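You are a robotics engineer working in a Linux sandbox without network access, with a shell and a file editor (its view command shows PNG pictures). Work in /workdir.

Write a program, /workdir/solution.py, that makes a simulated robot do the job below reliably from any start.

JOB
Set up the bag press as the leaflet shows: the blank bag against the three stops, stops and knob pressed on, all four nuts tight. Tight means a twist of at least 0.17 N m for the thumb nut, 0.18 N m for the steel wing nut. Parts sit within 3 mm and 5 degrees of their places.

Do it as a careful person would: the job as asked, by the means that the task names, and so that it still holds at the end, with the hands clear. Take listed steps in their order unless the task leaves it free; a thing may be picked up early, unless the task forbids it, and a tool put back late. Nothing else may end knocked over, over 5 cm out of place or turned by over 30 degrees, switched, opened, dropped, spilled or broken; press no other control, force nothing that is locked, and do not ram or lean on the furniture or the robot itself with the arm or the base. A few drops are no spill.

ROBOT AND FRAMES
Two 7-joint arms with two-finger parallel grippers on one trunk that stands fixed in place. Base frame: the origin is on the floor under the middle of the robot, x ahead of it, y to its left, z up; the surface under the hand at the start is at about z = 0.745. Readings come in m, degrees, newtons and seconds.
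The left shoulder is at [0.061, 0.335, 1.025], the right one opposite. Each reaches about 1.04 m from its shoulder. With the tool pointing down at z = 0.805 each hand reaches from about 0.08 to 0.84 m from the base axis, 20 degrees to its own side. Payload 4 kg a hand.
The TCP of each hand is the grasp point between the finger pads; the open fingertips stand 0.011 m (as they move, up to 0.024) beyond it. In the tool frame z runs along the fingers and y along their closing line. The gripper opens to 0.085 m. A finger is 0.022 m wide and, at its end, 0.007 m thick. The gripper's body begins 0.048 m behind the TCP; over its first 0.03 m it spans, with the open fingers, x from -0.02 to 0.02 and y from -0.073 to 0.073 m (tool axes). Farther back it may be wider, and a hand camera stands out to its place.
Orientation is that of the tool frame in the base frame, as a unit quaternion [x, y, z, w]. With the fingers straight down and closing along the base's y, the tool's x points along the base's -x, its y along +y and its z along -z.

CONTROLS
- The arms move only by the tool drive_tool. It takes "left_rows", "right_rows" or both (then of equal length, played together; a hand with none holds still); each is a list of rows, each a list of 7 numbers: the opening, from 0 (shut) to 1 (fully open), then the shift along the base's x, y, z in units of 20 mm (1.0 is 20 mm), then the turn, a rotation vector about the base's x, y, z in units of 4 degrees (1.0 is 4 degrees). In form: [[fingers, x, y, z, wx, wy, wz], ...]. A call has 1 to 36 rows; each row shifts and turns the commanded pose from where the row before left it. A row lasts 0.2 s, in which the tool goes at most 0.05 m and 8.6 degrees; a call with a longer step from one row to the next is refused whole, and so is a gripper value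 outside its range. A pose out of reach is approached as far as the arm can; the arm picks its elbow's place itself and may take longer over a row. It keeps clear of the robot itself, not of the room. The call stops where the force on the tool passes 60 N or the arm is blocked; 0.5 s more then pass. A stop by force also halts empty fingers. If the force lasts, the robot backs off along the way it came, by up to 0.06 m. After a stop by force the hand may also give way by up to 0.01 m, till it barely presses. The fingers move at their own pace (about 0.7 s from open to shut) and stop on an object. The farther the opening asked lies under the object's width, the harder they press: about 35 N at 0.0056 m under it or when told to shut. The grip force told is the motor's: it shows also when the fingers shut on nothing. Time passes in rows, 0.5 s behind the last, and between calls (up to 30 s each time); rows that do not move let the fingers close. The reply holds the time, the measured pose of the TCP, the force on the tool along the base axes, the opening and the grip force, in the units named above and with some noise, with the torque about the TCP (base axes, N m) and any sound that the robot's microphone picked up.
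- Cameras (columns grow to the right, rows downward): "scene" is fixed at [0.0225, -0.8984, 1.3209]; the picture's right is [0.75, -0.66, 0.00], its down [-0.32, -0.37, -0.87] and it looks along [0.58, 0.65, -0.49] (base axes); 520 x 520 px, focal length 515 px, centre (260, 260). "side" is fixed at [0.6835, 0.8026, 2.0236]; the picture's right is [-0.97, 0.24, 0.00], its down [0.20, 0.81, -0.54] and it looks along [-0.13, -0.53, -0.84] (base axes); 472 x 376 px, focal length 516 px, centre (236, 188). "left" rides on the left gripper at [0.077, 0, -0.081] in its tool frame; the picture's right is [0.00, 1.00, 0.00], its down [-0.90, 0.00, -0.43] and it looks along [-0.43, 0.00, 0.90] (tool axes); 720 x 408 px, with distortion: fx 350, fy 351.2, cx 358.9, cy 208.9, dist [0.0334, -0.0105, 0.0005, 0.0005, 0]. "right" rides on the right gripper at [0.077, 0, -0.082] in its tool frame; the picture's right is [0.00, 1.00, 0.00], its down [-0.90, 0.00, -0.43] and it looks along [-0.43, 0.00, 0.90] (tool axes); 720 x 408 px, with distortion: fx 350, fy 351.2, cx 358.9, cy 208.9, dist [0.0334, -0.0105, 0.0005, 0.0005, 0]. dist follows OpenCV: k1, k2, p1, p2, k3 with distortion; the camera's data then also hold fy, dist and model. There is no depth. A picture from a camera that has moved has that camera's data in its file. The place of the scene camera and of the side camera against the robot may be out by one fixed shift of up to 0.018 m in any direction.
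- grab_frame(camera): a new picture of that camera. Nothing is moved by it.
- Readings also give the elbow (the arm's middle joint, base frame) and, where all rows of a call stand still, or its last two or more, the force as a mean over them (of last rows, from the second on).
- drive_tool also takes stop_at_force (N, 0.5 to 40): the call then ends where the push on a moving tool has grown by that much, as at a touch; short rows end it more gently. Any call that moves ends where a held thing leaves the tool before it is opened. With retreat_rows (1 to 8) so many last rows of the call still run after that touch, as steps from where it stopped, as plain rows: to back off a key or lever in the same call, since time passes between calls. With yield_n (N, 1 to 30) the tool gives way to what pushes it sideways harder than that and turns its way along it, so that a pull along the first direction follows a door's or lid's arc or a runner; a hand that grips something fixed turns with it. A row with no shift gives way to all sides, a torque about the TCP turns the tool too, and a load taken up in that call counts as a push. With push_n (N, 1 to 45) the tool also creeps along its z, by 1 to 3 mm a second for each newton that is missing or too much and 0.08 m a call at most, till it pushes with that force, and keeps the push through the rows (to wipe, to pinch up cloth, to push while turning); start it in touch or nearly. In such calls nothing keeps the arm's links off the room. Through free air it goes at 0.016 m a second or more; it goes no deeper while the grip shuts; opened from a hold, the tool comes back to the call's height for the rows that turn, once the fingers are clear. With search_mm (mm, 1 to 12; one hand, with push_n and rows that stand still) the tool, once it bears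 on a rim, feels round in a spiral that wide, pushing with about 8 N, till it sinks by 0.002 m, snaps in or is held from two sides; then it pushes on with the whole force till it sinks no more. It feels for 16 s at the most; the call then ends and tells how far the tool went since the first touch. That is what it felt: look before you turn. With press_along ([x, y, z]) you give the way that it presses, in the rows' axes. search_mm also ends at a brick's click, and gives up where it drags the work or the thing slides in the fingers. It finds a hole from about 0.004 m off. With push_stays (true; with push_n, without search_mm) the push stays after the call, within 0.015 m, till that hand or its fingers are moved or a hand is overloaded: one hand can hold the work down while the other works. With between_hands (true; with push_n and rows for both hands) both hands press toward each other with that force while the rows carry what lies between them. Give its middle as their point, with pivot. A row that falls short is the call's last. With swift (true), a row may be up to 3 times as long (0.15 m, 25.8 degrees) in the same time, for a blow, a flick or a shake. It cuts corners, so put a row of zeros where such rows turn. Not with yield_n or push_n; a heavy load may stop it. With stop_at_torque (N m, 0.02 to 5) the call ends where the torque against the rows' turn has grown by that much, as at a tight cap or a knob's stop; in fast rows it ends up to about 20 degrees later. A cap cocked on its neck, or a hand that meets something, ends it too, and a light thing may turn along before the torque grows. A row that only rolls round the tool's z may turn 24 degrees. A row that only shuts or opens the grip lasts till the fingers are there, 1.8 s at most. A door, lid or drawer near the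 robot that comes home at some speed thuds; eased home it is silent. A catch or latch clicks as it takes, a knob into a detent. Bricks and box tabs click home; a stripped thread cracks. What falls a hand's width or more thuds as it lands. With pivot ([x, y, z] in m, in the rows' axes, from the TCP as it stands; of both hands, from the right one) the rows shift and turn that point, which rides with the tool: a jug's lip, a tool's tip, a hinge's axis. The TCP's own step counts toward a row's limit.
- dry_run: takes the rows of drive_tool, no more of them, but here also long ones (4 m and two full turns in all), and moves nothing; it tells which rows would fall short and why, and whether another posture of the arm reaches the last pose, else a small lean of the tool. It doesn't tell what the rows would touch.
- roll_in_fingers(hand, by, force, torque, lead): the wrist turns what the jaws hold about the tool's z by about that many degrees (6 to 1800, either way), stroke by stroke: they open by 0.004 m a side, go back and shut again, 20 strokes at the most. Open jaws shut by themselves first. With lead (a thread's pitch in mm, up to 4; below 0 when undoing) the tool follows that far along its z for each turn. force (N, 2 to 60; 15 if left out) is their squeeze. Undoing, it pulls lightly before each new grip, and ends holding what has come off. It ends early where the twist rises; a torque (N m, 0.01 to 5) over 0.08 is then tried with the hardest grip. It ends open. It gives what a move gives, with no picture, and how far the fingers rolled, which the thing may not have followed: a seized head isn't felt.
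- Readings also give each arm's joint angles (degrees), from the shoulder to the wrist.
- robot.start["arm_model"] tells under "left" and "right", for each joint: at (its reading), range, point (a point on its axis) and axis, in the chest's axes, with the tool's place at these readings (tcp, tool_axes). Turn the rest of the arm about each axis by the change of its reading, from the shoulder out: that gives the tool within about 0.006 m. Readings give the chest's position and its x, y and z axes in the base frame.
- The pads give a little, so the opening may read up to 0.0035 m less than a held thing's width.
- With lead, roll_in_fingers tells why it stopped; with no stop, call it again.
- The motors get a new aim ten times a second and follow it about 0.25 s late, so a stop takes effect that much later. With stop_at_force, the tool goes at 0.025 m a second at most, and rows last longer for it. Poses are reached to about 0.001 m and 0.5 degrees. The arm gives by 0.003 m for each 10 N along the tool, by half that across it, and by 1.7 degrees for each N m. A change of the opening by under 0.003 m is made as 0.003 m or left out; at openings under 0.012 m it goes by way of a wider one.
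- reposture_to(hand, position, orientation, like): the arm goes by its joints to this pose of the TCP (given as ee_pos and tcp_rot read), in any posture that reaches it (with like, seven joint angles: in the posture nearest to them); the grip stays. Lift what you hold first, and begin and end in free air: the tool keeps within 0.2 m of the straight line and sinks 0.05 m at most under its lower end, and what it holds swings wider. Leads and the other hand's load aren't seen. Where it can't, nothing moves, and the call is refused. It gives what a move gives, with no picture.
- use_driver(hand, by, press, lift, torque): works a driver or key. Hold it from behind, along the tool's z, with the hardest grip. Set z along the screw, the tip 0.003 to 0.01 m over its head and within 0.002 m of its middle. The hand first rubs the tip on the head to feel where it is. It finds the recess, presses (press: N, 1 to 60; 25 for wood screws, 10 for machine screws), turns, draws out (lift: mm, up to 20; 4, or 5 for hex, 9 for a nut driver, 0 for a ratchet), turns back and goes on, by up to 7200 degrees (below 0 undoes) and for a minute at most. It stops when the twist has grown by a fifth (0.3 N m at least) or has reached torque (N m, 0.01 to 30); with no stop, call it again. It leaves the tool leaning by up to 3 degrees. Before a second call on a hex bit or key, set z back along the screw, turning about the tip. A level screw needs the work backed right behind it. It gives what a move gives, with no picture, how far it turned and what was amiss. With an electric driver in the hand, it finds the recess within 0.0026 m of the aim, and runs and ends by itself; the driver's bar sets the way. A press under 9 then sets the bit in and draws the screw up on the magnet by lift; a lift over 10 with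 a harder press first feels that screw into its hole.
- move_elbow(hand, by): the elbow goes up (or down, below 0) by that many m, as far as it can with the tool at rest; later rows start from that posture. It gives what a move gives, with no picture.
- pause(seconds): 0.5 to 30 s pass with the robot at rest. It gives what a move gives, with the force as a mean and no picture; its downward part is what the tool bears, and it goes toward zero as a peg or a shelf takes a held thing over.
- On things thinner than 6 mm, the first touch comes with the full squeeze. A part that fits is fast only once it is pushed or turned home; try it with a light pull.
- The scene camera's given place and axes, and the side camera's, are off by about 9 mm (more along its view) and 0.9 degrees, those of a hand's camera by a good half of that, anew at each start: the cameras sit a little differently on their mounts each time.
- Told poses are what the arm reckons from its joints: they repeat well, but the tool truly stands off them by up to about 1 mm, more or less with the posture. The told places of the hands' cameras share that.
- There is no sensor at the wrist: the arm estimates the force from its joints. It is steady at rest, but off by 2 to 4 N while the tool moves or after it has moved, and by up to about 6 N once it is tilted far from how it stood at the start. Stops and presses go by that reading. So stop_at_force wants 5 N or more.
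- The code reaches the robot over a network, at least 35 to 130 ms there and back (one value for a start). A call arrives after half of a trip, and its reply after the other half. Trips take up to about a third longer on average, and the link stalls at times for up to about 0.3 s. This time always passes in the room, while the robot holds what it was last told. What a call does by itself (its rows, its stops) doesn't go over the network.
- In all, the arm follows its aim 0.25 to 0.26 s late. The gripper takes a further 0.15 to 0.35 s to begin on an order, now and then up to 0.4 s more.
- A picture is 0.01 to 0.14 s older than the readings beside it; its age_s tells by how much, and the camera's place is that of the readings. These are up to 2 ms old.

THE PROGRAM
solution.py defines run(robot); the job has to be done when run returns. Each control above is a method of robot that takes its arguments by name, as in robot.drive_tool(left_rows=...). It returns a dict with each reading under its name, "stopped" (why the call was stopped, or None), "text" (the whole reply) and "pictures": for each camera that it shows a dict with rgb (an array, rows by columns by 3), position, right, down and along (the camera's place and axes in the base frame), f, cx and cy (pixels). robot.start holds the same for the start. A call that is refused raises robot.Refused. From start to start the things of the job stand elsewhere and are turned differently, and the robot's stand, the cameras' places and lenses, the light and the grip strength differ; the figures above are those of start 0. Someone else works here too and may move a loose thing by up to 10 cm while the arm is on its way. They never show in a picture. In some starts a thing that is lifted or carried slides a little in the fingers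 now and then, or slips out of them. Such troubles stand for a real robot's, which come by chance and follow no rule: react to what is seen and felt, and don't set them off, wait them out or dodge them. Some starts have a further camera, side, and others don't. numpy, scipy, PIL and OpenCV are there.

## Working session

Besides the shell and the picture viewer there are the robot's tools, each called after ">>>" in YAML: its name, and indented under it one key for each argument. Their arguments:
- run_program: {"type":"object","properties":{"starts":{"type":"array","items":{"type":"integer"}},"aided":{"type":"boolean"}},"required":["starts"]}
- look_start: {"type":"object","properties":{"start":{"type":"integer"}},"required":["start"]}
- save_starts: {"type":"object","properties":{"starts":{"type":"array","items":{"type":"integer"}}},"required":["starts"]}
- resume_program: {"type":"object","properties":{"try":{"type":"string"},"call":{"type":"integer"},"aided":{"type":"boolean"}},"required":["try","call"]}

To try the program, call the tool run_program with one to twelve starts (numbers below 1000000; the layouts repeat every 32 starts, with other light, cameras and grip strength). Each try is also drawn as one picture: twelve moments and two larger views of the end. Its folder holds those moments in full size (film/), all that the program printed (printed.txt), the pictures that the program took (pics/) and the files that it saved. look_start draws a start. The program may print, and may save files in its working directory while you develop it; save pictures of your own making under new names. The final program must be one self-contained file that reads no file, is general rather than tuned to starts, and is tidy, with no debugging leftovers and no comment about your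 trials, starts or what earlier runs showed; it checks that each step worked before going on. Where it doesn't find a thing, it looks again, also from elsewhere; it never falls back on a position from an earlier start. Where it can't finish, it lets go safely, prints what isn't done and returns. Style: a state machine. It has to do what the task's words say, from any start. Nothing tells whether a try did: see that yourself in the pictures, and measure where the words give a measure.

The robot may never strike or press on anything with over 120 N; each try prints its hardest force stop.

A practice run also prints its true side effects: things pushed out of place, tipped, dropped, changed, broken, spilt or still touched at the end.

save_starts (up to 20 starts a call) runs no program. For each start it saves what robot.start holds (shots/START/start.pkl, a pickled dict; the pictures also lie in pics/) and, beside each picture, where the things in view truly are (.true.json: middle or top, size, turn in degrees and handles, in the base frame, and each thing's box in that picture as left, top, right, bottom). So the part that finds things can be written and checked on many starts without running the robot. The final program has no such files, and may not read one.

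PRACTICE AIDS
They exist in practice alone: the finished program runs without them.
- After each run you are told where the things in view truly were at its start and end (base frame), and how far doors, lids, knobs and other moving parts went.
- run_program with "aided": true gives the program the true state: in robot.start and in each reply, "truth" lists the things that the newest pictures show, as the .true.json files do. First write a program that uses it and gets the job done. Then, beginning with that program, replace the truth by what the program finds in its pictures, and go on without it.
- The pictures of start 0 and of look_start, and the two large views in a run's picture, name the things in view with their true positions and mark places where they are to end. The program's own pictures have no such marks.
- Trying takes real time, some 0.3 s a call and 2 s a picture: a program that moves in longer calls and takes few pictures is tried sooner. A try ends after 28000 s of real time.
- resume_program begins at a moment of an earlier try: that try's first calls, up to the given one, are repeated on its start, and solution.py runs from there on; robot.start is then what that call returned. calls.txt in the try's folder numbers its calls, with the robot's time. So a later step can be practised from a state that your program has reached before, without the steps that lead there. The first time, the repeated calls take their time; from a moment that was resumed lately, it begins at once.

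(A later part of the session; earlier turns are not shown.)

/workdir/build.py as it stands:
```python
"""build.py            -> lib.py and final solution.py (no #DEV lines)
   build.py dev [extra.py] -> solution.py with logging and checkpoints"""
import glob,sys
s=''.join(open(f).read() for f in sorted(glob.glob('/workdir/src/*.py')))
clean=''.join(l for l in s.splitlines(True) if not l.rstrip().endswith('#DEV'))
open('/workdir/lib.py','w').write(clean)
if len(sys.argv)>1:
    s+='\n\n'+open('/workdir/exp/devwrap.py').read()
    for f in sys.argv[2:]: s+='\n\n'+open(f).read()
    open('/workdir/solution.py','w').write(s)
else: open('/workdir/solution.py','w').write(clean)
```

```bash
cd /workdir; cat runs/052_start285/log.txt | cut -c1-200
```

```text
   resumed /workdir/runs/044_start285/ck_0194.pkl
carry bag #194 t0 v1 left
lay_bag bag #195 t380 v1 left
   lower 18.0 [-0.295 0.579 -0.133] [0.5 0.6 1.6]
   lower 16.0 [0.005 0.779 -0.133] [0.5 0.1 1.5]
   lower 14.0 [-0.195 0.779 -0.333] [0.1 0.8 1.3]
   lower 12.0 [0.005 0.579 -0.633] [-0.5 0.2 0.9]
   lower 10.0 [-0.195 0.679 0.067] [-0.2 0 0.2]
   lower 8.0 [0.005 0.179 0.567] [-0.2 0.1 1.7]
   lower 6.0 [0.105 -0.021 2.4] [-0.5 0.3 4.0]
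align_bag bag #206 t396 v1 left
   bag [1.606 1.768 0.01] 0.238 1.286
nudge_bag bag #210 t401 v2 left
   MISS [-0.619 0.196 3.3] [0.224 -0.081 0.109] [-2.4 3.1 5.2] 
   nudged (99 57.5 0) [-6.7 0.012 -0] [-0.041 -0.016 0.6] 0.557 [0.9 0.2 1.4]
align_bag bag #214 t413 v2 left
   bag [1.346 -0.015 0.003] -0.308 1.32
nudge_bag bag #218 t418 v3 left
   nudged (145 0 0) [0.012 5.8 0] [-0.799 -2.0 0.2] -3.6 [1.5 -3.3 1.3]
align_bag bag #222 t427 v3 left
   bag [-1.036 -0.061 0.009] -0.116 1.316
choose squeegee #226 t431 v4 left
```

```bash
cd /workdir; echo '{"real":4800,"troubles":14}' > tmp/conf.json; python3 build.py dev
```

```text
(no output)
```

>>> run_program:
  starts: [320,323,324,330,331,332,333]

```text
start 320: the program ran to its end; ended at 2802 s after 1432 calls; force stops 0; side effects: none; picture: runs/053_start320/film.png
truly, at the start (base frame, m): screen rest middle [0.611, -0.254, 0.765], turned 60.0 degrees; screen rest middle [0.49, -0.466, 0.765], turned -176.0 degrees; hinge block middle [0.827, -0.33, 0.764], turned 106.0 degrees; hinge block middle [0.693, -0.301, 0.764], turned 83.0 degrees; hinge bar middle [0.688, 0.282, 0.776], turned -90.0 degrees; hinge keeper middle [0.814, -0.412, 0.758], turned 20.0 degrees; hinge keeper middle [0.66, -0.431, 0.758], turned -90.0 degrees; flat paper bag middle [0.754, 0.29, 0.815], turned -90.0 degrees; small printing screen middle [0.523, 0.371, 0.768], turned 98.0 degrees; clamp jaw middle [0.579, -0.382, 0.759], turned -90.0 degrees; clamp jaw middle [0.579, -0.444, 0.759], turned -90.0 degrees; small squeegee middle [0.729, -0.536, 0.759], turned -147.0 degrees; register stop middle [0.417, -0.273, 0.763], turned -64.0 degrees; register stop middle [0.42, -0.334, 0.763], turned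 60.0 degrees; register stop middle [0.5, -0.412, 0.763], turned -141.0 degrees; thumb nut middle [0.517, -0.245, 0.762], turned -90.0 degrees
truly, at the end (base frame, m): screen rest middle [0.5, 0.054, 0.783], turned -90.0 degrees; screen rest middle [0.5, -0.113, 0.783], turned -90.0 degrees; hinge block middle [0.715, -0.148, 0.782], turned -89.0 degrees; hinge block middle [0.714, 0.09, 0.782], turned -91.0 degrees; hinge bar middle [0.688, -0.029, 0.794], turned -90.0 degrees; hinge keeper middle [0.714, -0.148, 0.797], turned -90.0 degrees; hinge keeper middle [0.714, 0.089, 0.797], turned -90.0 degrees; flat paper bag middle [0.594, -0.049, 0.773], turned -89.0 degrees; small printing screen middle [0.595, -0.029, 0.789], turned -90.0 degrees; clamp jaw middle [0.692, 0.027, 0.795], turned -90.0 degrees; clamp jaw middle [0.693, -0.083, 0.795], turned -90.0 degrees; small squeegee middle [0.728, -0.536, 0.759], turned -147.0 degrees; register stop middle [0.596, 0.105, 0.781], turned 29.0 degrees; register stop middle [0.526, 0.092, 0.781], turned -24.0 degrees; register stop middle [0.527, -0.152, 0.781], turned -60.0 degrees; thumb nut middle [0.717, 0.089, 0.81], turned -131.0 degrees
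stop: it has been moved
wing nut: it slipped out of the fingers
wing nut: it is not where it was seen
Not done: wing nut, knob, squeegee
left 3 t 2802 real 3611 calls 1432

start 323: the program ran to its end; ended at 2747 s after 1339 calls; force stops 0; side effects: none; picture: runs/053_start323/film.png
truly, at the start (base frame, m): screen rest middle [0.366, -0.261, 0.765], turned -177.0 degrees; screen rest middle [0.528, -0.316, 0.765], turned -90.0 degrees; hinge block middle [0.679, -0.454, 0.764], turned -5.0 degrees; hinge block middle [0.607, -0.276, 0.764], turned 66.0 degrees; hinge bar middle [0.638, 0.282, 0.776], turned -90.0 degrees; hinge keeper middle [0.595, -0.475, 0.758], turned -16.0 degrees; hinge keeper middle [0.62, -0.215, 0.758], turned 117.0 degrees; flat paper bag middle [0.704, 0.29, 0.815], turned -90.0 degrees; small printing screen middle [0.495, 0.282, 0.768], turned -90.0 degrees; clamp jaw middle [0.529, -0.382, 0.759], turned -90.0 degrees; clamp jaw middle [0.529, -0.444, 0.759], turned -90.0 degrees; small squeegee middle [0.778, -0.329, 0.787], turned 16.0 degrees; register stop middle [0.41, -0.245, 0.763], turned -90.0 degrees; register stop middle [0.41, -0.307, 0.763], turned -90.0 degrees; register stop middle [0.373, -0.327, 0.763], turned 64.0 degrees; thumb nut middle [0.45, -0.237, 0.762], turned 94.0 degrees
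truly, at the end (base frame, m): screen rest middle [0.451, 0.054, 0.783], turned -90.0 degrees; screen rest middle [0.45, -0.112, 0.783], turned -90.0 degrees; hinge block middle [0.665, -0.147, 0.782], turned -90.0 degrees; hinge block middle [0.666, 0.089, 0.782], turned -92.0 degrees; hinge bar middle [0.639, -0.03, 0.794], turned -90.0 degrees; hinge keeper middle [0.666, -0.147, 0.797], turned -90.0 degrees; hinge keeper middle [0.666, 0.089, 0.797], turned -90.0 degrees; flat paper bag middle [0.545, -0.048, 0.773], turned -90.0 degrees; small printing screen middle [0.545, -0.028, 0.789], turned -90.0 degrees; clamp jaw middle [0.643, 0.026, 0.795], turned -90.0 degrees; clamp jaw middle [0.644, -0.086, 0.795], turned -85.0 degrees; small squeegee middle [0.407, -0.029, 0.807], turned 90.0 degrees; register stop middle [0.547, 0.106, 0.781], turned -106.0 degrees; register stop middle [0.478, 0.093, 0.781], turned -178.0 degrees; register stop middle [0.478, -0.151, 0.781], turned 49.0 degrees; thumb nut middle [0.668, 0.089, 0.81], turned 62.0 degrees
wing nut: it does not get tight
wing nut: it is not where it was seen
The bag press is set up.
left 0 t 2747 real 3512 calls 1339

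start 324: the program ran to its end; ended at 1794 s after 938 calls; force stops 3, the hardest at 60 N; side effects: none; picture: runs/053_start324/film.png
truly, at the start (base frame, m): screen rest middle [0.662, -0.425, 0.765], turned 3.0 degrees; screen rest middle [0.26, -0.208, 0.765], turned 101.0 degrees; hinge block middle [0.578, -0.267, 0.764], turned -112.0 degrees; hinge block middle [0.51, -0.357, 0.764], turned -90.0 degrees; hinge bar middle [0.704, 0.254, 0.776], turned 78.0 degrees; hinge keeper middle [0.573, -0.532, 0.758], turned 25.0 degrees; hinge keeper middle [0.5, -0.441, 0.758], turned -48.0 degrees; flat paper bag middle [0.604, 0.24, 0.815], turned -90.0 degrees; small printing screen middle [0.363, 0.268, 0.768], turned -99.0 degrees; clamp jaw middle [0.429, -0.432, 0.759], turned -90.0 degrees; clamp jaw middle [0.429, -0.494, 0.759], turned -90.0 degrees; small squeegee middle [0.597, -0.39, 0.789], turned -90.0 degrees; register stop middle [0.308, -0.278, 0.763], turned 39.0 degrees; register stop middle [0.31, -0.357, 0.763], turned -90.0 degrees; register stop middle [0.241, -0.404, 0.754], turned 87.0 degrees; thumb nut middle [0.352, -0.309, 0.762], turned -34.0 degrees
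truly, at the end (base frame, m): screen rest middle [0.351, -0.163, 0.783], turned -90.0 degrees; screen rest middle [0.35, 0.004, 0.783], turned -89.0 degrees; hinge block middle [0.565, 0.039, 0.782], turned -92.0 degrees; hinge block middle [0.566, -0.198, 0.782], turned -90.0 degrees; hinge bar middle [0.539, -0.079, 0.794], turned -90.0 degrees; hinge keeper middle [0.565, -0.197, 0.797], turned -90.0 degrees; hinge keeper middle [0.565, 0.039, 0.797], turned -90.0 degrees; flat paper bag middle [0.444, -0.098, 0.773], turned -90.0 degrees; small printing screen middle [0.446, -0.079, 0.789], turned -90.0 degrees; clamp jaw middle [0.543, -0.024, 0.795], turned -90.0 degrees; clamp jaw middle [0.544, -0.134, 0.795], turned -90.0 degrees; small squeegee middle [0.308, -0.081, 0.807], turned 89.0 degrees; register stop middle [0.378, -0.202, 0.781], turned 100.0 degrees; register stop middle [0.447, 0.055, 0.781], turned -67.0 degrees; register stop middle [0.377, 0.042, 0.781], turned 13.0 degrees; thumb nut middle [0.568, 0.039, 0.81], turned 4.0 degrees
stop: it has been moved
The bag press is set up.
left 0 t 1794 real 2610 calls 938

start 330: the program ran to its end; ended at 1674 s after 858 calls; force stops 0; side effects: none; picture: runs/053_start330/film.png
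truly, at the start (base frame, m): screen rest middle [0.433, -0.257, 0.765], turned 160.0 degrees; screen rest middle [0.562, -0.27, 0.765], turned -14.0 degrees; hinge block middle [0.778, -0.308, 0.764], turned 24.0 degrees; hinge block middle [0.625, -0.3, 0.764], turned -135.0 degrees; hinge bar middle [0.54, 0.224, 0.776], turned -176.0 degrees; hinge keeper middle [0.677, -0.155, 0.758], turned 95.0 degrees; hinge keeper middle [0.374, -0.341, 0.758], turned 95.0 degrees; flat paper bag middle [0.704, 0.34, 0.815], turned -90.0 degrees; small printing screen middle [0.461, 0.377, 0.768], turned -10.0 degrees; clamp jaw middle [0.529, -0.332, 0.759], turned -90.0 degrees; clamp jaw middle [0.529, -0.394, 0.759], turned -90.0 degrees; small squeegee middle [0.665, -0.443, 0.787], turned 58.0 degrees; register stop middle [0.379, -0.175, 0.763], turned 24.0 degrees; register stop middle [0.386, -0.283, 0.763], turned -31.0 degrees; register stop middle [0.427, -0.327, 0.763], turned 32.0 degrees; thumb nut middle [0.457, -0.201, 0.762], turned -111.0 degrees
truly, at the end (base frame, m): screen rest middle [0.451, 0.103, 0.783], turned -90.0 degrees; screen rest middle [0.451, -0.062, 0.783], turned -90.0 degrees; hinge block middle [0.665, -0.097, 0.782], turned -90.0 degrees; hinge block middle [0.666, 0.139, 0.782], turned -93.0 degrees; hinge bar middle [0.639, 0.02, 0.794], turned -90.0 degrees; hinge keeper middle [0.665, 0.139, 0.797], turned -90.0 degrees; hinge keeper middle [0.665, -0.098, 0.797], turned -90.0 degrees; flat paper bag middle [0.545, 0.002, 0.773], turned -90.0 degrees; small printing screen middle [0.546, 0.021, 0.789], turned -90.0 degrees; clamp jaw middle [0.643, 0.074, 0.795], turned -90.0 degrees; clamp jaw middle [0.642, -0.036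, 0.795], turned -90.0 degrees; small squeegee middle [0.409, 0.022, 0.807], turned 90.0 degrees; register stop middle [0.548, 0.155, 0.781], turned 108.0 degrees; register stop middle [0.478, 0.143, 0.781], turned 67.0 degrees; register stop middle [0.478, -0.101, 0.781], turned 72.0 degrees; thumb nut middle [0.669, 0.138, 0.81], turned -155.0 degrees
The bag press is set up.
left 0 t 1674 real 2410 calls 858

start 331: the program ran to its end; ended at 2471 s after 1111 calls; force stops 1, the hardest at 60 N; side effects: none; picture: runs/053_start331/film.png
truly, at the start (base frame, m): screen rest middle [0.867, -0.384, 0.765], turned -110.0 degrees; screen rest middle [0.515, -0.566, 0.761], turned 151.0 degrees; hinge block middle [0.742, -0.282, 0.764], turned 47.0 degrees; hinge block middle [0.664, -0.27, 0.764], turned -167.0 degrees; hinge bar middle [0.738, 0.232, 0.776], turned -90.0 degrees; hinge keeper middle [0.745, -0.536, 0.758], turned 33.0 degrees; hinge keeper middle [0.698, -0.427, 0.758], turned 39.0 degrees; flat paper bag middle [0.804, 0.24, 0.815], turned -90.0 degrees; small printing screen middle [0.562, 0.303, 0.768], turned -105.0 degrees; clamp jaw middle [0.629, -0.432, 0.759], turned -90.0 degrees; clamp jaw middle [0.629, -0.494, 0.759], turned -90.0 degrees; small squeegee middle [0.797, -0.39, 0.789], turned -90.0 degrees; register stop middle [0.5, -0.29, 0.763], turned -157.0 degrees; register stop middle [0.467, -0.345, 0.763], turned -167.0 degrees; register stop middle [0.51, -0.384, 0.763], turned 114.0 degrees; thumb nut middle [0.597, -0.274, 0.762], turned 8.0 degrees
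truly, at the end (base frame, m): screen rest middle [0.551, 0.003, 0.783], turned -90.0 degrees; screen rest middle [0.551, -0.163, 0.783], turned -90.0 degrees; hinge block middle [0.766, 0.039, 0.782], turned -91.0 degrees; hinge block middle [0.766, -0.198, 0.782], turned -87.0 degrees; hinge bar middle [0.74, -0.081, 0.794], turned -90.0 degrees; hinge keeper middle [0.766, -0.198, 0.797], turned -90.0 degrees; hinge keeper middle [0.766, 0.039, 0.797], turned -90.0 degrees; flat paper bag middle [0.645, -0.099, 0.773], turned -90.0 degrees; small printing screen middle [0.646, -0.08, 0.789], turned -90.0 degrees; clamp jaw middle [0.743, -0.026, 0.795], turned -90.0 degrees; clamp jaw middle [0.744, -0.136, 0.795], turned -90.0 degrees; small squeegee middle [0.509, -0.081, 0.807], turned 90.0 degrees; register stop middle [0.648, 0.055, 0.781], turned -59.0 degrees; register stop middle [0.578, 0.042, 0.781], turned 112.0 degrees; register stop middle [0.578, -0.202, 0.781], turned -160.0 degrees; thumb nut middle [0.769, 0.038, 0.81], turned 32.0 degrees
The bag press is set up.
left 0 t 2471 real 3719 calls 1111

start 332: the program ran to its end; ended at 2691 s after 1321 calls; force stops 0; side effects: none; picture: runs/053_start332/film.png
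truly, at the start (base frame, m): screen rest middle [0.529, -0.25, 0.765], turned -90.0 degrees; screen rest middle [0.36, -0.391, 0.765], turned 44.0 degrees; hinge block middle [0.593, -0.219, 0.764], turned -54.0 degrees; hinge block middle [0.614, -0.33, 0.764], turned 139.0 degrees; hinge bar middle [0.638, 0.282, 0.776], turned -90.0 degrees; hinge keeper middle [0.597, -0.387, 0.758], turned 92.0 degrees; hinge keeper middle [0.625, -0.481, 0.758], turned 49.0 degrees; flat paper bag middle [0.704, 0.29, 0.815], turned -90.0 degrees; small printing screen middle [0.476, 0.285, 0.768], turned 112.0 degrees; clamp jaw middle [0.529, -0.382, 0.759], turned -90.0 degrees; clamp jaw middle [0.529, -0.444, 0.759], turned -90.0 degrees; small squeegee middle [0.784, -0.376, 0.787], turned 170.0 degrees; register stop middle [0.367, -0.284, 0.763], turned 40.0 degrees; register stop middle [0.41, -0.307, 0.763], turned -90.0 degrees; register stop middle [0.41, -0.369, 0.763], turned -90.0 degrees; thumb nut middle [0.467, -0.245, 0.762], turned -90.0 degrees
truly, at the end (base frame, m): screen rest middle [0.45, 0.053, 0.783], turned -90.0 degrees; screen rest middle [0.45, -0.113, 0.783], turned -89.0 degrees; hinge block middle [0.665, 0.088, 0.782], turned -90.0 degrees; hinge block middle [0.665, -0.147, 0.782], turned -90.0 degrees; hinge bar middle [0.639, -0.029, 0.794], turned -90.0 degrees; hinge keeper middle [0.664, 0.088, 0.797], turned -90.0 degrees; hinge keeper middle [0.664, -0.148, 0.797], turned -90.0 degrees; flat paper bag middle [0.544, -0.049, 0.773], turned -90.0 degrees; small printing screen middle [0.546, -0.028, 0.789], turned -90.0 degrees; clamp jaw middle [0.644, 0.026, 0.795], turned -90.0 degrees; clamp jaw middle [0.643, -0.084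, 0.795], turned -90.0 degrees; small squeegee middle [0.784, -0.376, 0.787], turned 170.0 degrees; register stop middle [0.547, 0.105, 0.781], turned 120.0 degrees; register stop middle [0.477, 0.092, 0.781], turned -6.0 degrees; register stop middle [0.477, -0.152, 0.781], turned -33.0 degrees; thumb nut middle [0.668, 0.088, 0.811], turned -63.0 degrees
wing nut: it slipped out of the fingers
wing nut: it is not where it was seen
Not done: wing nut, knob, squeegee
left 3 t 2691 real 3491 calls 1321

start 333: the program ran to its end; ended at 1693 s after 888 calls; force stops 0; side effects: none; picture: runs/053_start333/film.png
truly, at the start (base frame, m): screen rest middle [0.667, -0.536, 0.765], turned -60.0 degrees; screen rest middle [0.375, -0.362, 0.765], turned 161.0 degrees; hinge block middle [0.59, -0.309, 0.764], turned 78.0 degrees; hinge block middle [0.61, -0.357, 0.764], turned -90.0 degrees; hinge bar middle [0.638, 0.232, 0.776], turned -90.0 degrees; hinge keeper middle [0.61, -0.419, 0.758], turned -90.0 degrees; hinge keeper middle [0.537, -0.379, 0.758], turned 115.0 degrees; flat paper bag middle [0.704, 0.24, 0.815], turned -90.0 degrees; small printing screen middle [0.468, 0.326, 0.768], turned 9.0 degrees; clamp jaw middle [0.529, -0.432, 0.759], turned -90.0 degrees; clamp jaw middle [0.529, -0.494, 0.759], turned -90.0 degrees; small squeegee middle [0.723, -0.436, 0.787], turned -118.0 degrees; register stop middle [0.41, -0.295, 0.763], turned -90.0 degrees; register stop middle [0.423, -0.346, 0.763], turned -146.0 degrees; register stop middle [0.372, -0.414, 0.763], turned -104.0 degrees; thumb nut middle [0.478, -0.281, 0.762], turned 121.0 degrees
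truly, at the end (base frame, m): screen rest middle [0.45, -0.162, 0.783], turned -90.0 degrees; screen rest middle [0.45, 0.004, 0.783], turned -90.0 degrees; hinge block middle [0.664, 0.039, 0.782], turned -93.0 degrees; hinge block middle [0.665, -0.197, 0.782], turned -90.0 degrees; hinge bar middle [0.638, -0.079, 0.794], turned -90.0 degrees; hinge keeper middle [0.665, -0.198, 0.797], turned -90.0 degrees; hinge keeper middle [0.665, 0.039, 0.797], turned -90.0 degrees; flat paper bag middle [0.544, -0.098, 0.773], turned -90.0 degrees; small printing screen middle [0.545, -0.08, 0.789], turned -90.0 degrees; clamp jaw middle [0.643, -0.025, 0.795], turned -90.0 degrees; clamp jaw middle [0.642, -0.134, 0.795], turned -90.0 degrees; small squeegee middle [0.408, -0.079, 0.807], turned -90.0 degrees; register stop middle [0.547, 0.055, 0.781], turned -24.0 degrees; register stop middle [0.477, 0.042, 0.781], turned -111.0 degrees; register stop middle [0.477, -0.202, 0.781], turned -114.0 degrees; thumb nut middle [0.668, 0.038, 0.81], turned -160.0 degrees
stop: it has been moved
screen: it does not sit at its place
wing nut: it slipped out of the fingers
The bag press is set up.
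left 0 t 1693 real 2403 calls 888
```

```bash
cd /workdir; for s in 320 332; do echo == $s; n=$(grep -n "choose wing nut" runs/053_start$s/log.txt | head -1 | cut -d: -f1); tail -n +$n runs/053_start$s/log.txt | grep -v "^      \|stroke \|twist\|   on " | cut -c1-220 | head -70; done
```

```text
== 320
choose wing nut #649 t1205 v91 right
inspect wing nut #649 t1205 v91 right
   inspect wing nut ([-0.53 0.652 1.229] [0.518 -0.366 0.754] 90.1 0 1.218)
plan wing nut #653 t1210 v92 right
   transfer right final 1.258 w 15.0 pick [0.518 -0.363 0.783] -89.9 [-10.0 -0.023 0] put [0.696 0.026 0.833] 0.497 [0.087 -10.0 0]
grasp wing nut #653 t1210 v92 right
   move_elbow 0.065
   pregrasp [0.337 -1.936 -0] [0 0 -0.453] (100.8 138.3) 0.713
   gripped 0.015 0.015 [-0.348 -0.05 -0.124]
carry wing nut #660 t1225 v93 right
   STOPPED stopped in row 10 (right hand): the held thing left the tool
   go failed True stopped in row 10 (right hand): the held thing left the tool [0.049 0.147 0.013]
   TROUBLE it slipped out of the fingers
recover wing nut #661 t1228 v93 right
choose wing nut #663 t1230 v93 right
inspect wing nut #663 t1230 v93 right
   inspect wing nut False
   TROUBLE it is not where it was seen
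recover wing nut #667 t1234 v94 right
choose wing nut #667 t1234 v94 right
track_plate wing nut #667 t1234 v94 right
   plate [0.571 1.895 0] -0.303 (1.174)
choose wing nut #671 t1254 v94 right
search_nearby wing nut #671 t1254 v94 right
   plate [0.596 -0.028 0.772] -89.8 hunches ((0.614 white [-12.0 -203.4]) (0.452 white [69.3 -130.2]) (0.427 white [-143.7 -111.4]) (0.542 white [-215.9 -195.2]) (0.215 white [-74.8 -150.7]) (0.479 white [382.6 -195.7]) 
choose wing nut #679 t1268 v94 right
follow_hunch wing nut #679 t1268 v94 right
   hunch [0.393 -0.017 0.753] None
choose wing nut #683 t1292 v94 right
follow_hunch wing nut #683 t1292 v94 right
   hunch [0.401 0.187 0.753] None
choose wing nut #688 t1302 v94 left
follow_hunch wing nut #688 t1302 v94 left
   hunch [0.402 -0.411 0.753] None
choose wing nut #693 t1311 v94 right
follow_hunch wing nut #693 t1311 v94 right
   hunch [0.467 -0.098 0.78] None
choose wing nut #697 t1318 v94 right
follow_hunch wing nut #697 t1318 v94 right
   hunch [0.485 0.115 0.78] None
choose wing nut #702 t1330 v94 left
follow_hunch wing nut #702 t1330 v94 left
   hunch [0.446 0.046 0.762] None
choose wing nut #706 t1334 v94 left
follow_hunch wing nut #706 t1334 v94 left
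   hunch [0.747 -0.083 0.78] None
choose wing nut #711 t1344 v94 right
follow_hunch wing nut #711 t1344 v94 right
   hunch [0.593 -0.173 0.78] None
choose wing nut #715 t1349 v94 right
follow_hunch wing nut #715 t1349 v94 right
   hunch [0.654 -0.174 0.762] None
choose wing nut #719 t1355 v94 right
follow_hunch wing nut #719 t1355 v94 right
   hunch [0.659 0.076 0.78] None
choose wing nut #724 t1365 v94 left
follow_hunch wing nut #724 t1365 v94 left
   hunch [0.578 0.079 0.78] None
choose wing nut #728 t1368 v94 left
follow_hunch wing nut #728 t1368 v94 left
   hunch [0.602 -0.047 0.783] None
choose wing nut #733 t1378 v94 right
follow_hunch wing nut #733 t1378 v94 right
   hunch [0.393 -0.2 0.753] None
choose wing nut #737 t1386 v94 right
follow_hunch wing nut #737 t1386 v94 right
   hunch [0.587 -0.135 0.78] None
choose wing nut #741 t1394 v94 right
follow_hunch wing nut #741 t1394 v94 right
   hunch [0.498 0.091 0.78] None
== 332
choose wing nut #646 t1283 v81 right
inspect wing nut #646 t1283 v81 right
   inspect wing nut ([-0.291 -0.559 1.081] [0.471 -0.334 0.761] -15.2 90.0 0.812)
plan wing nut #650 t1290 v82 right
   transfer right STAGE 2.3 w 39.4 pick [0.465 -0.357 0.778] -105.2 [30.9 -8.4 0] put [0.473 -0.324 0.781] -105.2 [-48.2 13.1 0]
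grasp wing nut #650 t1290 v82 right
   pregrasp [-0.16 -1.114 -0.001] [0 -0 0.078] (108.6 162.6) 0.656
   gripped 0.039 0.039 [0.013 0.642 1.353]
carry wing nut #656 t1302 v83 right
   held ([-0.716 0.01 -0] [-0 -0.001 -0]) ([-1.132 0.005 0.525] [-0 -0.117 -0.002]) (0.77 0.778)
set_down wing nut #658 t1305 v84 right
   set down [-0.04 0.092 1.199] None
choose wing nut #662 t1310 v84 right
inspect wing nut #662 t1310 v84 right
   inspect wing nut ([1.168 0.995 -2.2] [0.471 -0.337 0.754] 164.9 0 1.187)
plan wing nut #666 t1316 v85 right
   transfer right final 0.765 w 15.0 pick [0.469 -0.337 0.784] -15.1 [-1.303 -4.8 0] put [0.648 0.026 0.833] 0.031 [0.003 -5.0 0]
grasp wing nut #666 t1316 v85 right
   pregrasp [0.18 0.46 0] [-0 0 -0.314] (106.1 138.3) 0.751
   gripped 0.015 0.015 [0.503 -0.053 0.236]
carry wing nut #672 t1326 v86 right
   held ([-1.132 -0.002 -0] [-0 -0.003 0]) ([-1.326 -0.004 0.145] [0 -0.586 0.001]) (0.622 0.627)
   base [-0.465 -0.15 0] 0.967
seat wing nut #674 t1330 v88 right
   seat [-0.394 0.042 6.4] [0.11 -0.041 0.089] [0.6 -0.2 1.7] stopped in row 10 (right hand): the force on the t
fasten wing nut #679 t1337 v88 right
screw_wing_nut wing nut #679 t1337 v88 right
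   strokes right 0 191.5 -128.5 6.4
   move_elbow 0.023
   STOPPED stopped in row 1 (right hand): the held thing left the tool
   STOPPED stopped in row 1 (right hand): the held thing left the tool
check wing nut #761 t1527 v88 right
   move_elbow 0.04
   in place [0.505 0.347 0.377] [-0.032 0.531 120.0] 0.713 0.773
choose wing nut #766 t1532 v89 right
inspect wing nut #766 t1532 v89 right
   inspect wing nut ([0.329 -0.422 1.245] [0.556 -0.481 0.761] -59.7 90.0 0.96)
plan wing nut #770 t1542 v90 right
   transfer right STAGE 2.6 w 39.4 pick [0.538 -0.492 0.778] -149.7 [13.1 -22.5 0] put [0.552 -0.4 0.778] -119.7 [-48.6 27.8 0]
grasp wing nut #770 t1542 v90 right
   pregrasp [-1.434 -0.067 -0.001] [0 -0 0.096] (114.0 164.6) 0.68
   gripped 0.039 0.039 [0.472 -0.373 0.898]
   STOPPED stopped in row 4 (right hand): the held thing left the tool
   TROUBLE it slipped out of the fingers
recover wing nut #776 t1556 v91 right
choose wing nut #776 t1556 v91 right
inspect wing nut #776 t1556 v91 right
   inspect wing nut False
   TROUBLE it is not where it was seen
recover wing nut #780 t1562 v92 right
choose wing nut #780 t1562 v92 right
track_plate wing nut #780 t1562 v92 right
   plate [0.697 1.818 0] 0.012 (1.142)
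choose wing nut #784 t1571 v92 right
search_nearby wing nut #784 t1571 v92 right
   plate [0.546 -0.03 0.772] -90.0 hunches ((0.554 white [478.7 -1.276]))
choose wing nut #792 t1586 v92 right
follow_hunch wing nut #792 t1586 v92 right
   hunch [0.545 -0.508 0.753] None
choose wing nut #796 t1592 v92 right
search wing nut #796 t1592 v92 right
   plate [0.546 -0.03 0.772] -90.0 hunches ((0.569 white [469.7 -10.3]) (0.294 white [-24.0 -215.4]) (0.457 white [-128.9 -108.8]) (0.264 white [-229.5 -213.8]) (0.041 white [13.5 -215.4]) (0.195 white [-143.7 143.2]) (-
choose wing nut #830 t1645 v92 right
follow_hunch wing nut #830 t1645 v92 right
   hunch [0.536 -0.499 0.762] None
choose wing nut #834 t1679 v92 right
follow_hunch wing nut #834 t1679 v92 right
   hunch [0.437 0.099 0.78] None
choose wing nut #839 t1690 v92 left
follow_hunch wing nut #839 t1690 v92 left
```

```bash
cd /workdir; cat src/f_world.py
```

```text
# ---------------------------------------------------------------- what is known of the bench

RESTING, FREE = (6, 6, 0.8, 0.7, 0.7, 15), (6, 6, 5, 15, 15, 15)
FAINT, DOUBTFUL, LIKELY, SURE = 0.4, 0.6, 0.76, 0.85
BENCH, BAG_CORNER = (-570, 570, -215, 380), (-480, -180, 20, 290)
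BENCH_FRONT = -0.306
STANDING = Pose((0, 0, 0.061), turn(X, 93))


def best(things):
    return max(things, key=lambda thing: thing.rating, default=None)


def nearest_resting(kind, pose):
    """The resting that is most like this pose, and the thing's own direction that points up in it."""
    ways = [(resting, same.R.T @ resting.R[2]) for resting in kind.restings for same in kind.same]
    return min(ways, key=lambda way: angle_between(way[1], pose.R[2]))


class World:
    """The things found so far, each where it was last seen."""

    def __init__(self):
        self.things, self.hunches = [], []
        self.plate = self.mat = None

    def all(self, *kinds):
        return [thing for thing in self.things if thing.kind in kinds]

    def one(self, kind):
        return self.plate if kind is PLATE else self.all(kind)[0]

    def loose(self, *kinds):
        return [thing for thing in self.all(*kinds) if not thing.base]

    def others(self, *things):
        return [thing for thing in self.things if thing not in things]

    def forget(self, *things):
        self.things = self.others(*things)

    def without(self, *things):
        world = copy.copy(self)
        world.forget(*things)
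        return world

    def riders(self, base):
        """The base with all that is fitted to it."""
        return [base] + [rider for thing in self.things if thing.base is base for rider in self.riders(thing)]

    def shift(self, base, motion):
        for thing in self.riders(base):
            thing.pose = motion @ thing.pose

    def missing(self, kind):
        return len(self.all(kind)) < kind.count

    def open_hunches(self):
        """The unclear patches that could be a part that is still missing."""
        return [hunch for hunch in self.hunches if any(map(self.missing, hunch[1]))]

    def area(self, x0, x1, y0, y1, z, cell):
        """A chart of this part of the bench, given in mm in the plate's frame."""
        corners = self.plate.pose(box(x0, x1, y0, y1, 0, 0) * MM)
        return Chart(corners.min(0), corners.max(0), z, cell)

    def ground(self, points, *but):
        """The height of the bench, the mat, the plate or the screen under the points."""
        level = np.full(len(points), BENCH_LEVEL)
        for surface in (self.mat, self.plate):
            inside = (np.abs(surface.pose.inv(points)[:, :2]) < surface.shape.corners[:, :2].max(0)).all(1)
            level[inside] = surface.pose.p[2]
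        for screen in self.all(SCREEN):
            if screen not in but and screen.pose.tilt < 5:
                beyond_mesh = (np.abs(screen.pose.inv(points)[:, :2]) - (0.08, 0.075)).max(1)
                level = np.where(beyond_mesh < 0.02, screen.pose.p[2] + 0.02 * (beyond_mesh > 0), level)
        return level

    def levels(self, place, reach):
        """The heights on which a thing near this place may lie."""
        return sorted(set(self.ground(place + lathe([(0, 0), (reach, 0)], sides=8))))

    def dress(self, views, *but, flat=False):
        """The views, knowing of all things but these; with `flat`, the lying bag and screen count as ground."""
        surfaces = [(thing, 0) for thing in (self.mat, self.plate) if thing]
        surfaces += [(thing, height * MM) for kind, height in ((BAG, 1), (SCREEN, 0.5), (SCREEN, 20))
                     for thing in self.all(kind) if flat and thing.pose.tilt < 5]
        return [view.among(self.others(*but) + [self.plate] * flat, surfaces) for view in views]

    def overlap(self, thing, *but):
        """The share of the thing that would lie inside other things."""
        points = thing.pose(thing.shape.points)
        inside = points[:, 2] < self.ground(points, thing, *but) - 4 * MM
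        for other in self.others(thing, *but):
            if np.linalg.norm(other.place - thing.place) < other.shape.radius + thing.shape.radius:
                inside |= other.shape.contains(other.pose.inv(points), -0.5 * MM)
        return inside.mean()

    def clearance(self, boxes, pose, *but, enough=0.02):
        """How far these boxes stay from the ground and from all things but these."""
        corners, back = pose(box_corners(boxes)), pose.inv
        gap = min(enough, (corners[:, 2] - self.ground(corners, *self.all(SCREEN))).min())
        things = [self.plate] + self.others(*but)
        roughly = box_gaps(back([thing.place for thing in things]), boxes) - [thing.shape.radius for thing in things]
        for thing in itertools.compress(things, roughly < gap):
            gap = min(gap, box_gaps((back @ thing.pose)(thing.shape.points), boxes).min(),
                      thing.shape.gaps(thing.pose.inv(corners)).min())
        return gap

    def has_room(self, thing, pose):
        """Whether the thing could stand here, on one level and clear of all else."""
        return (np.ptp(self.ground(pose(thing.shape.corners), thing)) < MM
                and self.clearance(thing.shape.boxes, pose.raised(0.02), thing) > 6 * MM
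                and self.overlap(Thing(thing.kind, pose), thing) == 0)

    def nearest_obstacle(self, thing):
        """The loose part that crowds this one most, or None."""
        def room(other):
            points = other.pose(other.shape.points)
            apart = np.linalg.norm(points[:, :2] - thing.place[:2], axis=1) - (points[:, 2] - thing.place[2])
            return apart.min() + 0.03 * other.troubles

        return min((other for other in self.loose(SQUEEGEE, BAR, *SMALL_KINDS) if other is not thing and room(other) < 0.08),
                   key=room, default=None)

    def free_spots(self, thing, wishes, highest=PLATE_LEVEL):
        """For each wished place, a level spot near it with room for the thing."""
        chart = self.area(*BENCH, 0, 5 * MM)
        level = self.ground(chart.grid.reshape(-1, 3), *self.all(SCREEN)).reshape(chart.shape).astype(np.float32)
        free = ((cv2.dilate(level, None) == cv2.erode(level, None)) & (level > MAT_LEVEL - MM) & (level < highest + MM)).astype(np.uint8)
        for other in self.others(thing):
            for piece in other.shape.pieces:
                cells = (other.pose(piece)[:, :2] - chart.low) / chart.cell
                cv2.fillConvexPoly(free, cv2.convexHull(np.round(cells[:, ::-1]).astype(np.int32)), 0)
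        room = cv2.distanceTransform(free, cv2.DIST_L2, 3) * chart.cell - min(thing.shape.radius, 0.05)
        costs = [np.linalg.norm(chart.grid[..., :2] - wish[:2], axis=2) / 0.1 + 3 * ramp(room, 0.06, 0.01) + 9 * (room < 0.01)
                 for wish in wishes]
        cells = {np.unravel_index(cost.argmin(), chart.shape) for cost in costs}
        return [np.r_[chart.grid[cell][:2], level[cell]] for cell in sorted(cells)]

    # ------------------------------------------------------------ small parts

    def likeliest(self, sightings):
        """The sightings in order: first the one that is best borne out, explains most, and lies as things do."""
        most = max(thing.evidence for thing in sightings) + 1

        def likelihood(thing):
            resting, up = nearest_resting(thing.kind, thing.pose)
            on_a_step = len(self.levels(thing.place, thing.shape.radius)) > 1
            propped = ramp(angle_between(up, thing.pose.R[2]), 2, 6) * (0.03 if on_a_step else 0.1)
            return (thing.rating + 0.3 * np.log((thing.evidence + 1) / most) + 0.08 * (resting is thing.kind.restings[0])
                    - propped - self.overlap(thing))

        return sorted(sightings, key=likelihood, reverse=True)

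    def settle(self, thing, eye):
        """Slides the thing along the line of sight till it touches the ground; pictures tell its distance least well."""
        up = nearest_resting(thing.kind, thing.pose)[1]
        if angle_between(up, thing.pose.R[2]) < 4 and thing.kind in SMALL_KINDS:
            thing.pose = thing.pose.turned(Rotation.align_vectors([Z], [thing.pose.R @ up])[0].as_matrix(), thing.place)
        points = thing.pose(thing.shape.points)
        gaps = [(points[:, 2] - self.ground(points + shift, thing)).min() for shift in lathe([(0, 0), (2 * MM, 0)], sides=4)]
        gap, sight = min(gaps, key=abs), unit(eye - thing.place)
        if abs(gap) < 5 * MM:
            thing.pose = thing.pose.shifted(-gap * sight / sight[2])

    def identify(self, views, kinds, place, thorough=False, hints=()):
        """The small part of one of these kinds that best explains what shows at this place."""
        views = nearest_views(views, place, 3)
        kinds = [kind for kind in kinds if self.missing(kind) or self.loose(kind)]
        if not views:
            return None
        levels = self.levels(place, 0.015)

        def guesses(ways, count):
            ranked = {kind: silhouette_guesses(views, kind, place, ways(kind)) for kind in kinds}
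            most = max(found[0][0] for found in ranked.values())
            return [(kind, pose) for kind in kinds for cover, pose in ranked[kind][:count] if cover >= min(0.6 * most, most)]

        found = [sighting(views, kind, fit(views[:2], kind.shape, pose, RESTING, (5, 3, 2)))
                 for kind, pose in guesses(lambda kind: [way.raised(z) for way in kind.restings for z in levels], 14)]
        found += [sighting(views, thing.kind, fit(views, thing.shape, thing.pose, RESTING)) for thing in hints]
        found = self.likeliest(found)[:4]
        if len(views) > 1 and found[0].rating > 0.4:
            found += [sighting(views, thing.kind, fit(views, thing.shape, thing.pose, FREE, (5, 4, 3, 2, 2))) for thing in found]
            if thorough and best(found).rating < 1:
                found += [sighting(views, kind, fit(views, kind.shape, pose, FREE, (8, 6, 4, 3, 2, 2)))
                          for kind, pose in guesses(lambda kind: [way.raised(levels[0]) for way in kind.leanings], 40)]
        return self.likeliest(found)[0]

    def patches(self, views, tones, levels):
        """Patches of these colours on things of about these heights: (tone, place), the clearest first."""
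        found = [patch for level in levels for patch in colour_patches(views, self.area(*BENCH, level + 8 * MM, 1.5 * MM), tones)
                 if level == levels[np.abs(np.subtract(levels, self.ground(patch[2][None]))).argmin()]]
        return [(tone, np.r_[place[:2], self.ground(place[None])[0] + 8 * MM]) for _, tone, place in sorted(found, key=lambda patch: -patch[0])]

    def spot_small_parts(self, views, kinds, anywhere=False):
        """Adds the missing parts of these kinds that the views clearly show; unclear patches become hunches."""
        levels, patience = ((MAT_LEVEL, PLATE_LEVEL, PLATE_LEVEL + 0.022), 30) if anywhere else ((MAT_LEVEL,), 12)
        tried = [hunch[1:] for hunch in self.hunches]
        for tone, place in self.patches(self.dress(views, flat=anywhere), sorted({kind.tone for kind in kinds}), levels):
            alike = lookalikes(tone)
            taken = any(np.linalg.norm((thing.place - place)[:2]) < thing.shape.radius for thing in self.all(*SMALL_KINDS))
            again = any(alike == kinds_tried and np.linalg.norm((place - there)[:2]) < 0.012 for kinds_tried, there in tried)
            printed = not anywhere and any((np.abs(screen.pose.inv(place)[:2]) < 0.1).all() for screen in self.all(SCREEN))
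            if taken or again or printed or not patience or not any(self.missing(kind) for kind in alike if kind in kinds):
                continue
            tried.append((alike, place))
            thing = self.identify(self.dress(views, flat=anywhere), alike, place)
            if not (thing and self.admit(thing, SURE)):
                self.hunches.append((thing.rating - 0.05 * len(self.hunches) if thing else 0.0, alike, place))
                patience -= 1

    def admit(self, thing, least):
        """Adds a sighting that is good enough; if there are then too many of its kind, the worst one goes."""
        if thing.rating < least or self.overlap(thing) > 0.2 or self.mat.pose.inv(thing.place)[1] < BENCH_FRONT:
            return False
        self.things.append(thing)
        self.forget(*sorted(self.all(thing.kind), key=lambda other: (bool(other.base), other.rating))[:-thing.kind.count])
        return True

    # ------------------------------------------------------------ large things

    def sight(self, views, kind, pose, slack):
        """A sighting of a large thing near this pose."""
        near = clearest_views(self.dress(views), kind.shape, pose, 4 if kind.shape.radius < 0.2 else len(views))
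        return sighting(near, kind, fit(near, kind.shape, pose, slack, (12, 8) * (slack is FREE) + (8, 5, 3, 2, 2)))

    def sight_large(self, views, kind, restings, area, yaws, count=5):
        """Sightings of a large thing that rests in one of these ways within the area."""
        found = []
        for resting in restings:
            points = resting(kind.shape.points)
            lengths = np.array([np.sum(np.abs(points[:, 2] - z) < 2 * MM) for z in points[:, 2]])
            height = points[lengths > 0.5 * lengths.max(), 2].max()
            middle = resting.inv(points[np.abs(points[:, 2] - height) < 2 * MM].mean(0))
            for pose in outline_candidates(self.dress(views), kind.shape, resting, height, area, yaws, count):
                for flip in (0, 180) if np.ptp(yaws) > 150 and kind is not SCREEN else (0,):
                    found.append(self.sight(views, kind, pose.turned(turn(Z, flip), pose(middle)), (8, 8, 0.3, 0.7, 0.7, 3)))
        return found

    def pin_score(self, views, screen, pose):
        """How well the views show the screen's pin where this pose puts it."""
        pin = Shape(SCREEN_PINS, step=0.7)
        views = clearest_views(self.dress(views, screen), pin, pose, 4)
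        return edge_score(views, pin, fit(views, pin, pose, (1, 1, 0.3, 0.01, 0.01, 0.01), (3, 2)))

    def spot_large(self, views, kind, area=BENCH, all_ways=False, hints=()):
        """Adds this large loose thing if the views show it within the area."""
        restings = kind.restings if kind is SQUEEGEE or all_ways and kind is not SCREEN else kind.restings[:1]
        yaws = range(0, 180, 2 if kind.shape.radius > 0.1 else 4)
        chart = self.area(*area, MAT_LEVEL, 2.5 * MM)
        if kind is BAG:
            yaw = round(self.plate.pose.yaw)
            found = self.sight_large(views, BAG, [STANDING], chart, range(yaw - 30, yaw + 31, 2))
            found += [self.sight(views, BAG, best(found).pose @ placed(x * MM), RESTING) for x in (-24, -12, 12, 24)]
        else:
            found = self.sight_large([view.among([self.plate]) for view in views], kind, restings, chart, yaws)
        for rise in (-0.009, 0, 0.01, 0.02) * all_ways:
            found += self.sight_large(views, kind, restings, self.area(-250, 250, -150, 150, PLATE_LEVEL + rise, 2.5 * MM), yaws, 2)
        hints = [*hints, *(thing.pose for thing in sorted(found, key=lambda thing: -thing.rating)[:8 * all_ways])]
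        found += [self.sight(views, kind, pose, slack) for pose in hints for slack in (RESTING, FREE)]
        thing = best(thing for thing in found if self.overlap(thing) < 0.15)
        if not thing or thing.rating < DOUBTFUL + 0.1 * (kind is BAR):
            return None
        if kind is SCREEN:
            thing.pose = max((thing.pose @ way for way in TWO_WAYS), key=lambda pose: self.pin_score(views, thing, pose))
        if kind is BAG and thing.pose.tilt > 60:
            self.things.append(Thing(BAG_STAND, placed(*thing.pose((0, -0.05, 0))[:2], MAT_LEVEL, thing.pose.yaw)))
        self.things.append(thing)
        return thing

    def spot_again(self, views, thing):
        """Looks for the thing at its last place, and then all round; tells whether it shows, else it is forgotten."""
        self.forget(thing, *self.all(BAG_STAND) * (thing.kind is BAG and thing.pose.tilt > 60))
        if thing.kind in SMALL_KINDS:
            least = np.clip(thing.rating - 0.08, DOUBTFUL, LIKELY) if thing.rating else SURE
            seen = self.spot_at(views, lookalikes(thing.kind.tone), thing.place, least, [thing])
            if not seen:
                known, self.hunches = list(self.things), []
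                self.spot_small_parts(views, [thing.kind], True)
                seen = next(iter(self.others(*known)), None)
        else:
            x, y, _ = self.plate.pose.inv(thing.place) / MM
            area = BAG_CORNER if thing.kind is BAG else (x - 120, x + 120, y - 120, y + 120)
            seen = self.spot_large(views, thing.kind, area, thing.troubles > 0, [thing.pose])
        if seen and seen.kind is thing.kind:
            thing.pose, thing.rating = seen.pose, seen.rating
            self.things = self.others(seen) + [thing]
        return thing in self.things

    def spot_at(self, views, kinds, place, least, hints=()):
        """Adds the small part that close views show at this place, if they show it so well, and returns it."""
        thing = self.identify(self.dress(views, flat=True), kinds, place, True, hints)
        if thing:
            self.settle(thing, np.mean([view.pose.p for view in views], 0))
        return thing if thing and self.admit(thing, least) else None

    def spot_plate(self, views):
        """Finds the plate roughly, by cameras that are not calibrated yet; for now, all the room behind it counts as taken."""
        middle = colour_peak(views, "green", Chart((0.1, -0.6), (1.1, 0.6), PLATE_LEVEL, 6 * MM), 0.29)
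        plate = best(self.sight_large(views, PLATE, [placed(z=PLATE_THICKNESS)],
                                      Chart(middle - 0.05, middle + 0.05, MAT_LEVEL, 3 * MM), range(-120, -59, 2)))
        if plate and plate.rating > FAINT:
            self.plate = Thing(PLATE, placed(*plate.pose.p[:2], PLATE_LEVEL, plate.pose.yaw))
            self.mat = Thing(MAT, self.plate.pose.raised(-PLATE_THICKNESS))
            self.things = [Thing(EASEL, self.mat.pose @ placed(x, 0.17)) for x in (-0.05, 0.05)]

    def plate_near(self, views, pose):
        """A sighting of the plate within a few centimetres of this pose."""
        near = clearest_views(views, PLATE_SHAPE, pose, 6)
        pose = fit(near, PLATE_SHAPE, pose, (15, 15, 0.05, 0.005, 0.005, 2), (14, 8, 5, 3))
        pose = slid_onto_edges(near, [PLATE_SHAPE, PINS_SHAPE], pose, 0.027)
        pose = fit(views, WHOLE_PLATE_SHAPE, pose, (2, 2, 0.05, 0.005, 0.005, 0.5), (3, 2, 2))
        return sighting(near, PLATE, placed(*pose.p[:2], PLATE_LEVEL, pose.yaw))

    def track_plate(self, views):
        """Finds where the plate has been shifted to; what is fitted to it has gone along."""
        yaw, middle = round(self.plate.pose.yaw), self.plate.pose.p[:2]
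        found = [self.plate_near(self.dress(views, *self.all(PINS)), self.plate.pose)]
        if found[0].rating < SURE:
            views = self.dress(views, *self.riders(self.plate))
            chart = Chart(middle - 0.12, middle + 0.12, MAT_LEVEL, 3 * MM)
            found += [self.plate_near(views, pose) for pose in
                      outline_candidates(views, PLATE_SHAPE, placed(z=PLATE_THICKNESS), PLATE_THICKNESS, chart, range(yaw - 20, yaw + 21, 2), 3)]
        seen = best(found)
        log("plate", (seen.pose.p - self.plate.pose.p) / MM, seen.pose.yaw - self.plate.pose.yaw, [it.rating for it in found])  #DEV
        if seen.rating > DOUBTFUL:
            self.shift(self.plate, seen.pose @ self.plate.pose.inv)

    def track_stops(self, views):
        """Puts the plate where the three stops on it show."""
        views = self.dress(views, *self.all(STOP, PINS, BAG))
        pose = slid_onto_edges(views, [THREE_STOPS_SHAPE], self.plate.pose, 0.01)
        pose = fit(views, THREE_STOPS_SHAPE, pose, (3, 3, 0.3, 0.01, 0.01, 1), (5, 3, 2, 2))
        self.shift(self.plate, placed(*pose.p[:2], PLATE_LEVEL, pose.yaw) @ self.plate.pose.inv)

    def spot_fixtures(self, views):
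        """Finds the plate exactly, the mat under it and the leaflet's easel behind it."""
        self.things = []
        self.plate.pose = self.plate_near(views, self.plate.pose).pose
        yaw = round(self.plate.pose.yaw)
        mat = best(self.sight_large(views, MAT, [placed(z=MAT_THICKNESS)],
                                    self.area(-200, 200, -150, 200, BENCH_LEVEL, 3 * MM), range(yaw - 6, yaw + 7), 3))
        self.mat.pose = placed(*mat.pose.p[:2], MAT_LEVEL, mat.pose.yaw)
        feet = outline_candidates(views, LEAFLET_SHAPE, Pose(), 3 * MM, self.area(-250, 250, 165, 330, MAT_LEVEL, 2.5 * MM),
                                  np.arange(yaw - 8, yaw + 8, 0.5), 3)
        near = clearest_views(views, LEAFLET_SHAPE, feet[0], 8)
        leaflet = best(sighting(near, LEAFLET, fit(near, LEAFLET_SHAPE, foot @ placed(x * MM), (10, 5, 0.3, 0.1, 0.1, 1), (12, 6, 3)))
                       for foot in feet for x in range(-60, 61, 12))
        self.things = [Thing(PINS, self.plate.pose), Thing(EASEL, leaflet.pose)]
        self.things[0].base = self.plate
        return min(mat.rating, leaflet.rating) > DOUBTFUL

    def spot_loose_things(self, views, kinds, all_ways=False):
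        """Adds what is missing of these kinds, the large ones first."""
        for kind in kinds:
            if kind not in SMALL_KINDS and self.missing(kind):
                self.spot_large(views, kind, BAG_CORNER if kind is BAG else BENCH, all_ways)
        if any(self.missing(kind) for kind in kinds if kind in SMALL_KINDS):
            self.spot_small_parts(views, [kind for kind in kinds if kind in SMALL_KINDS], all_ways)
```

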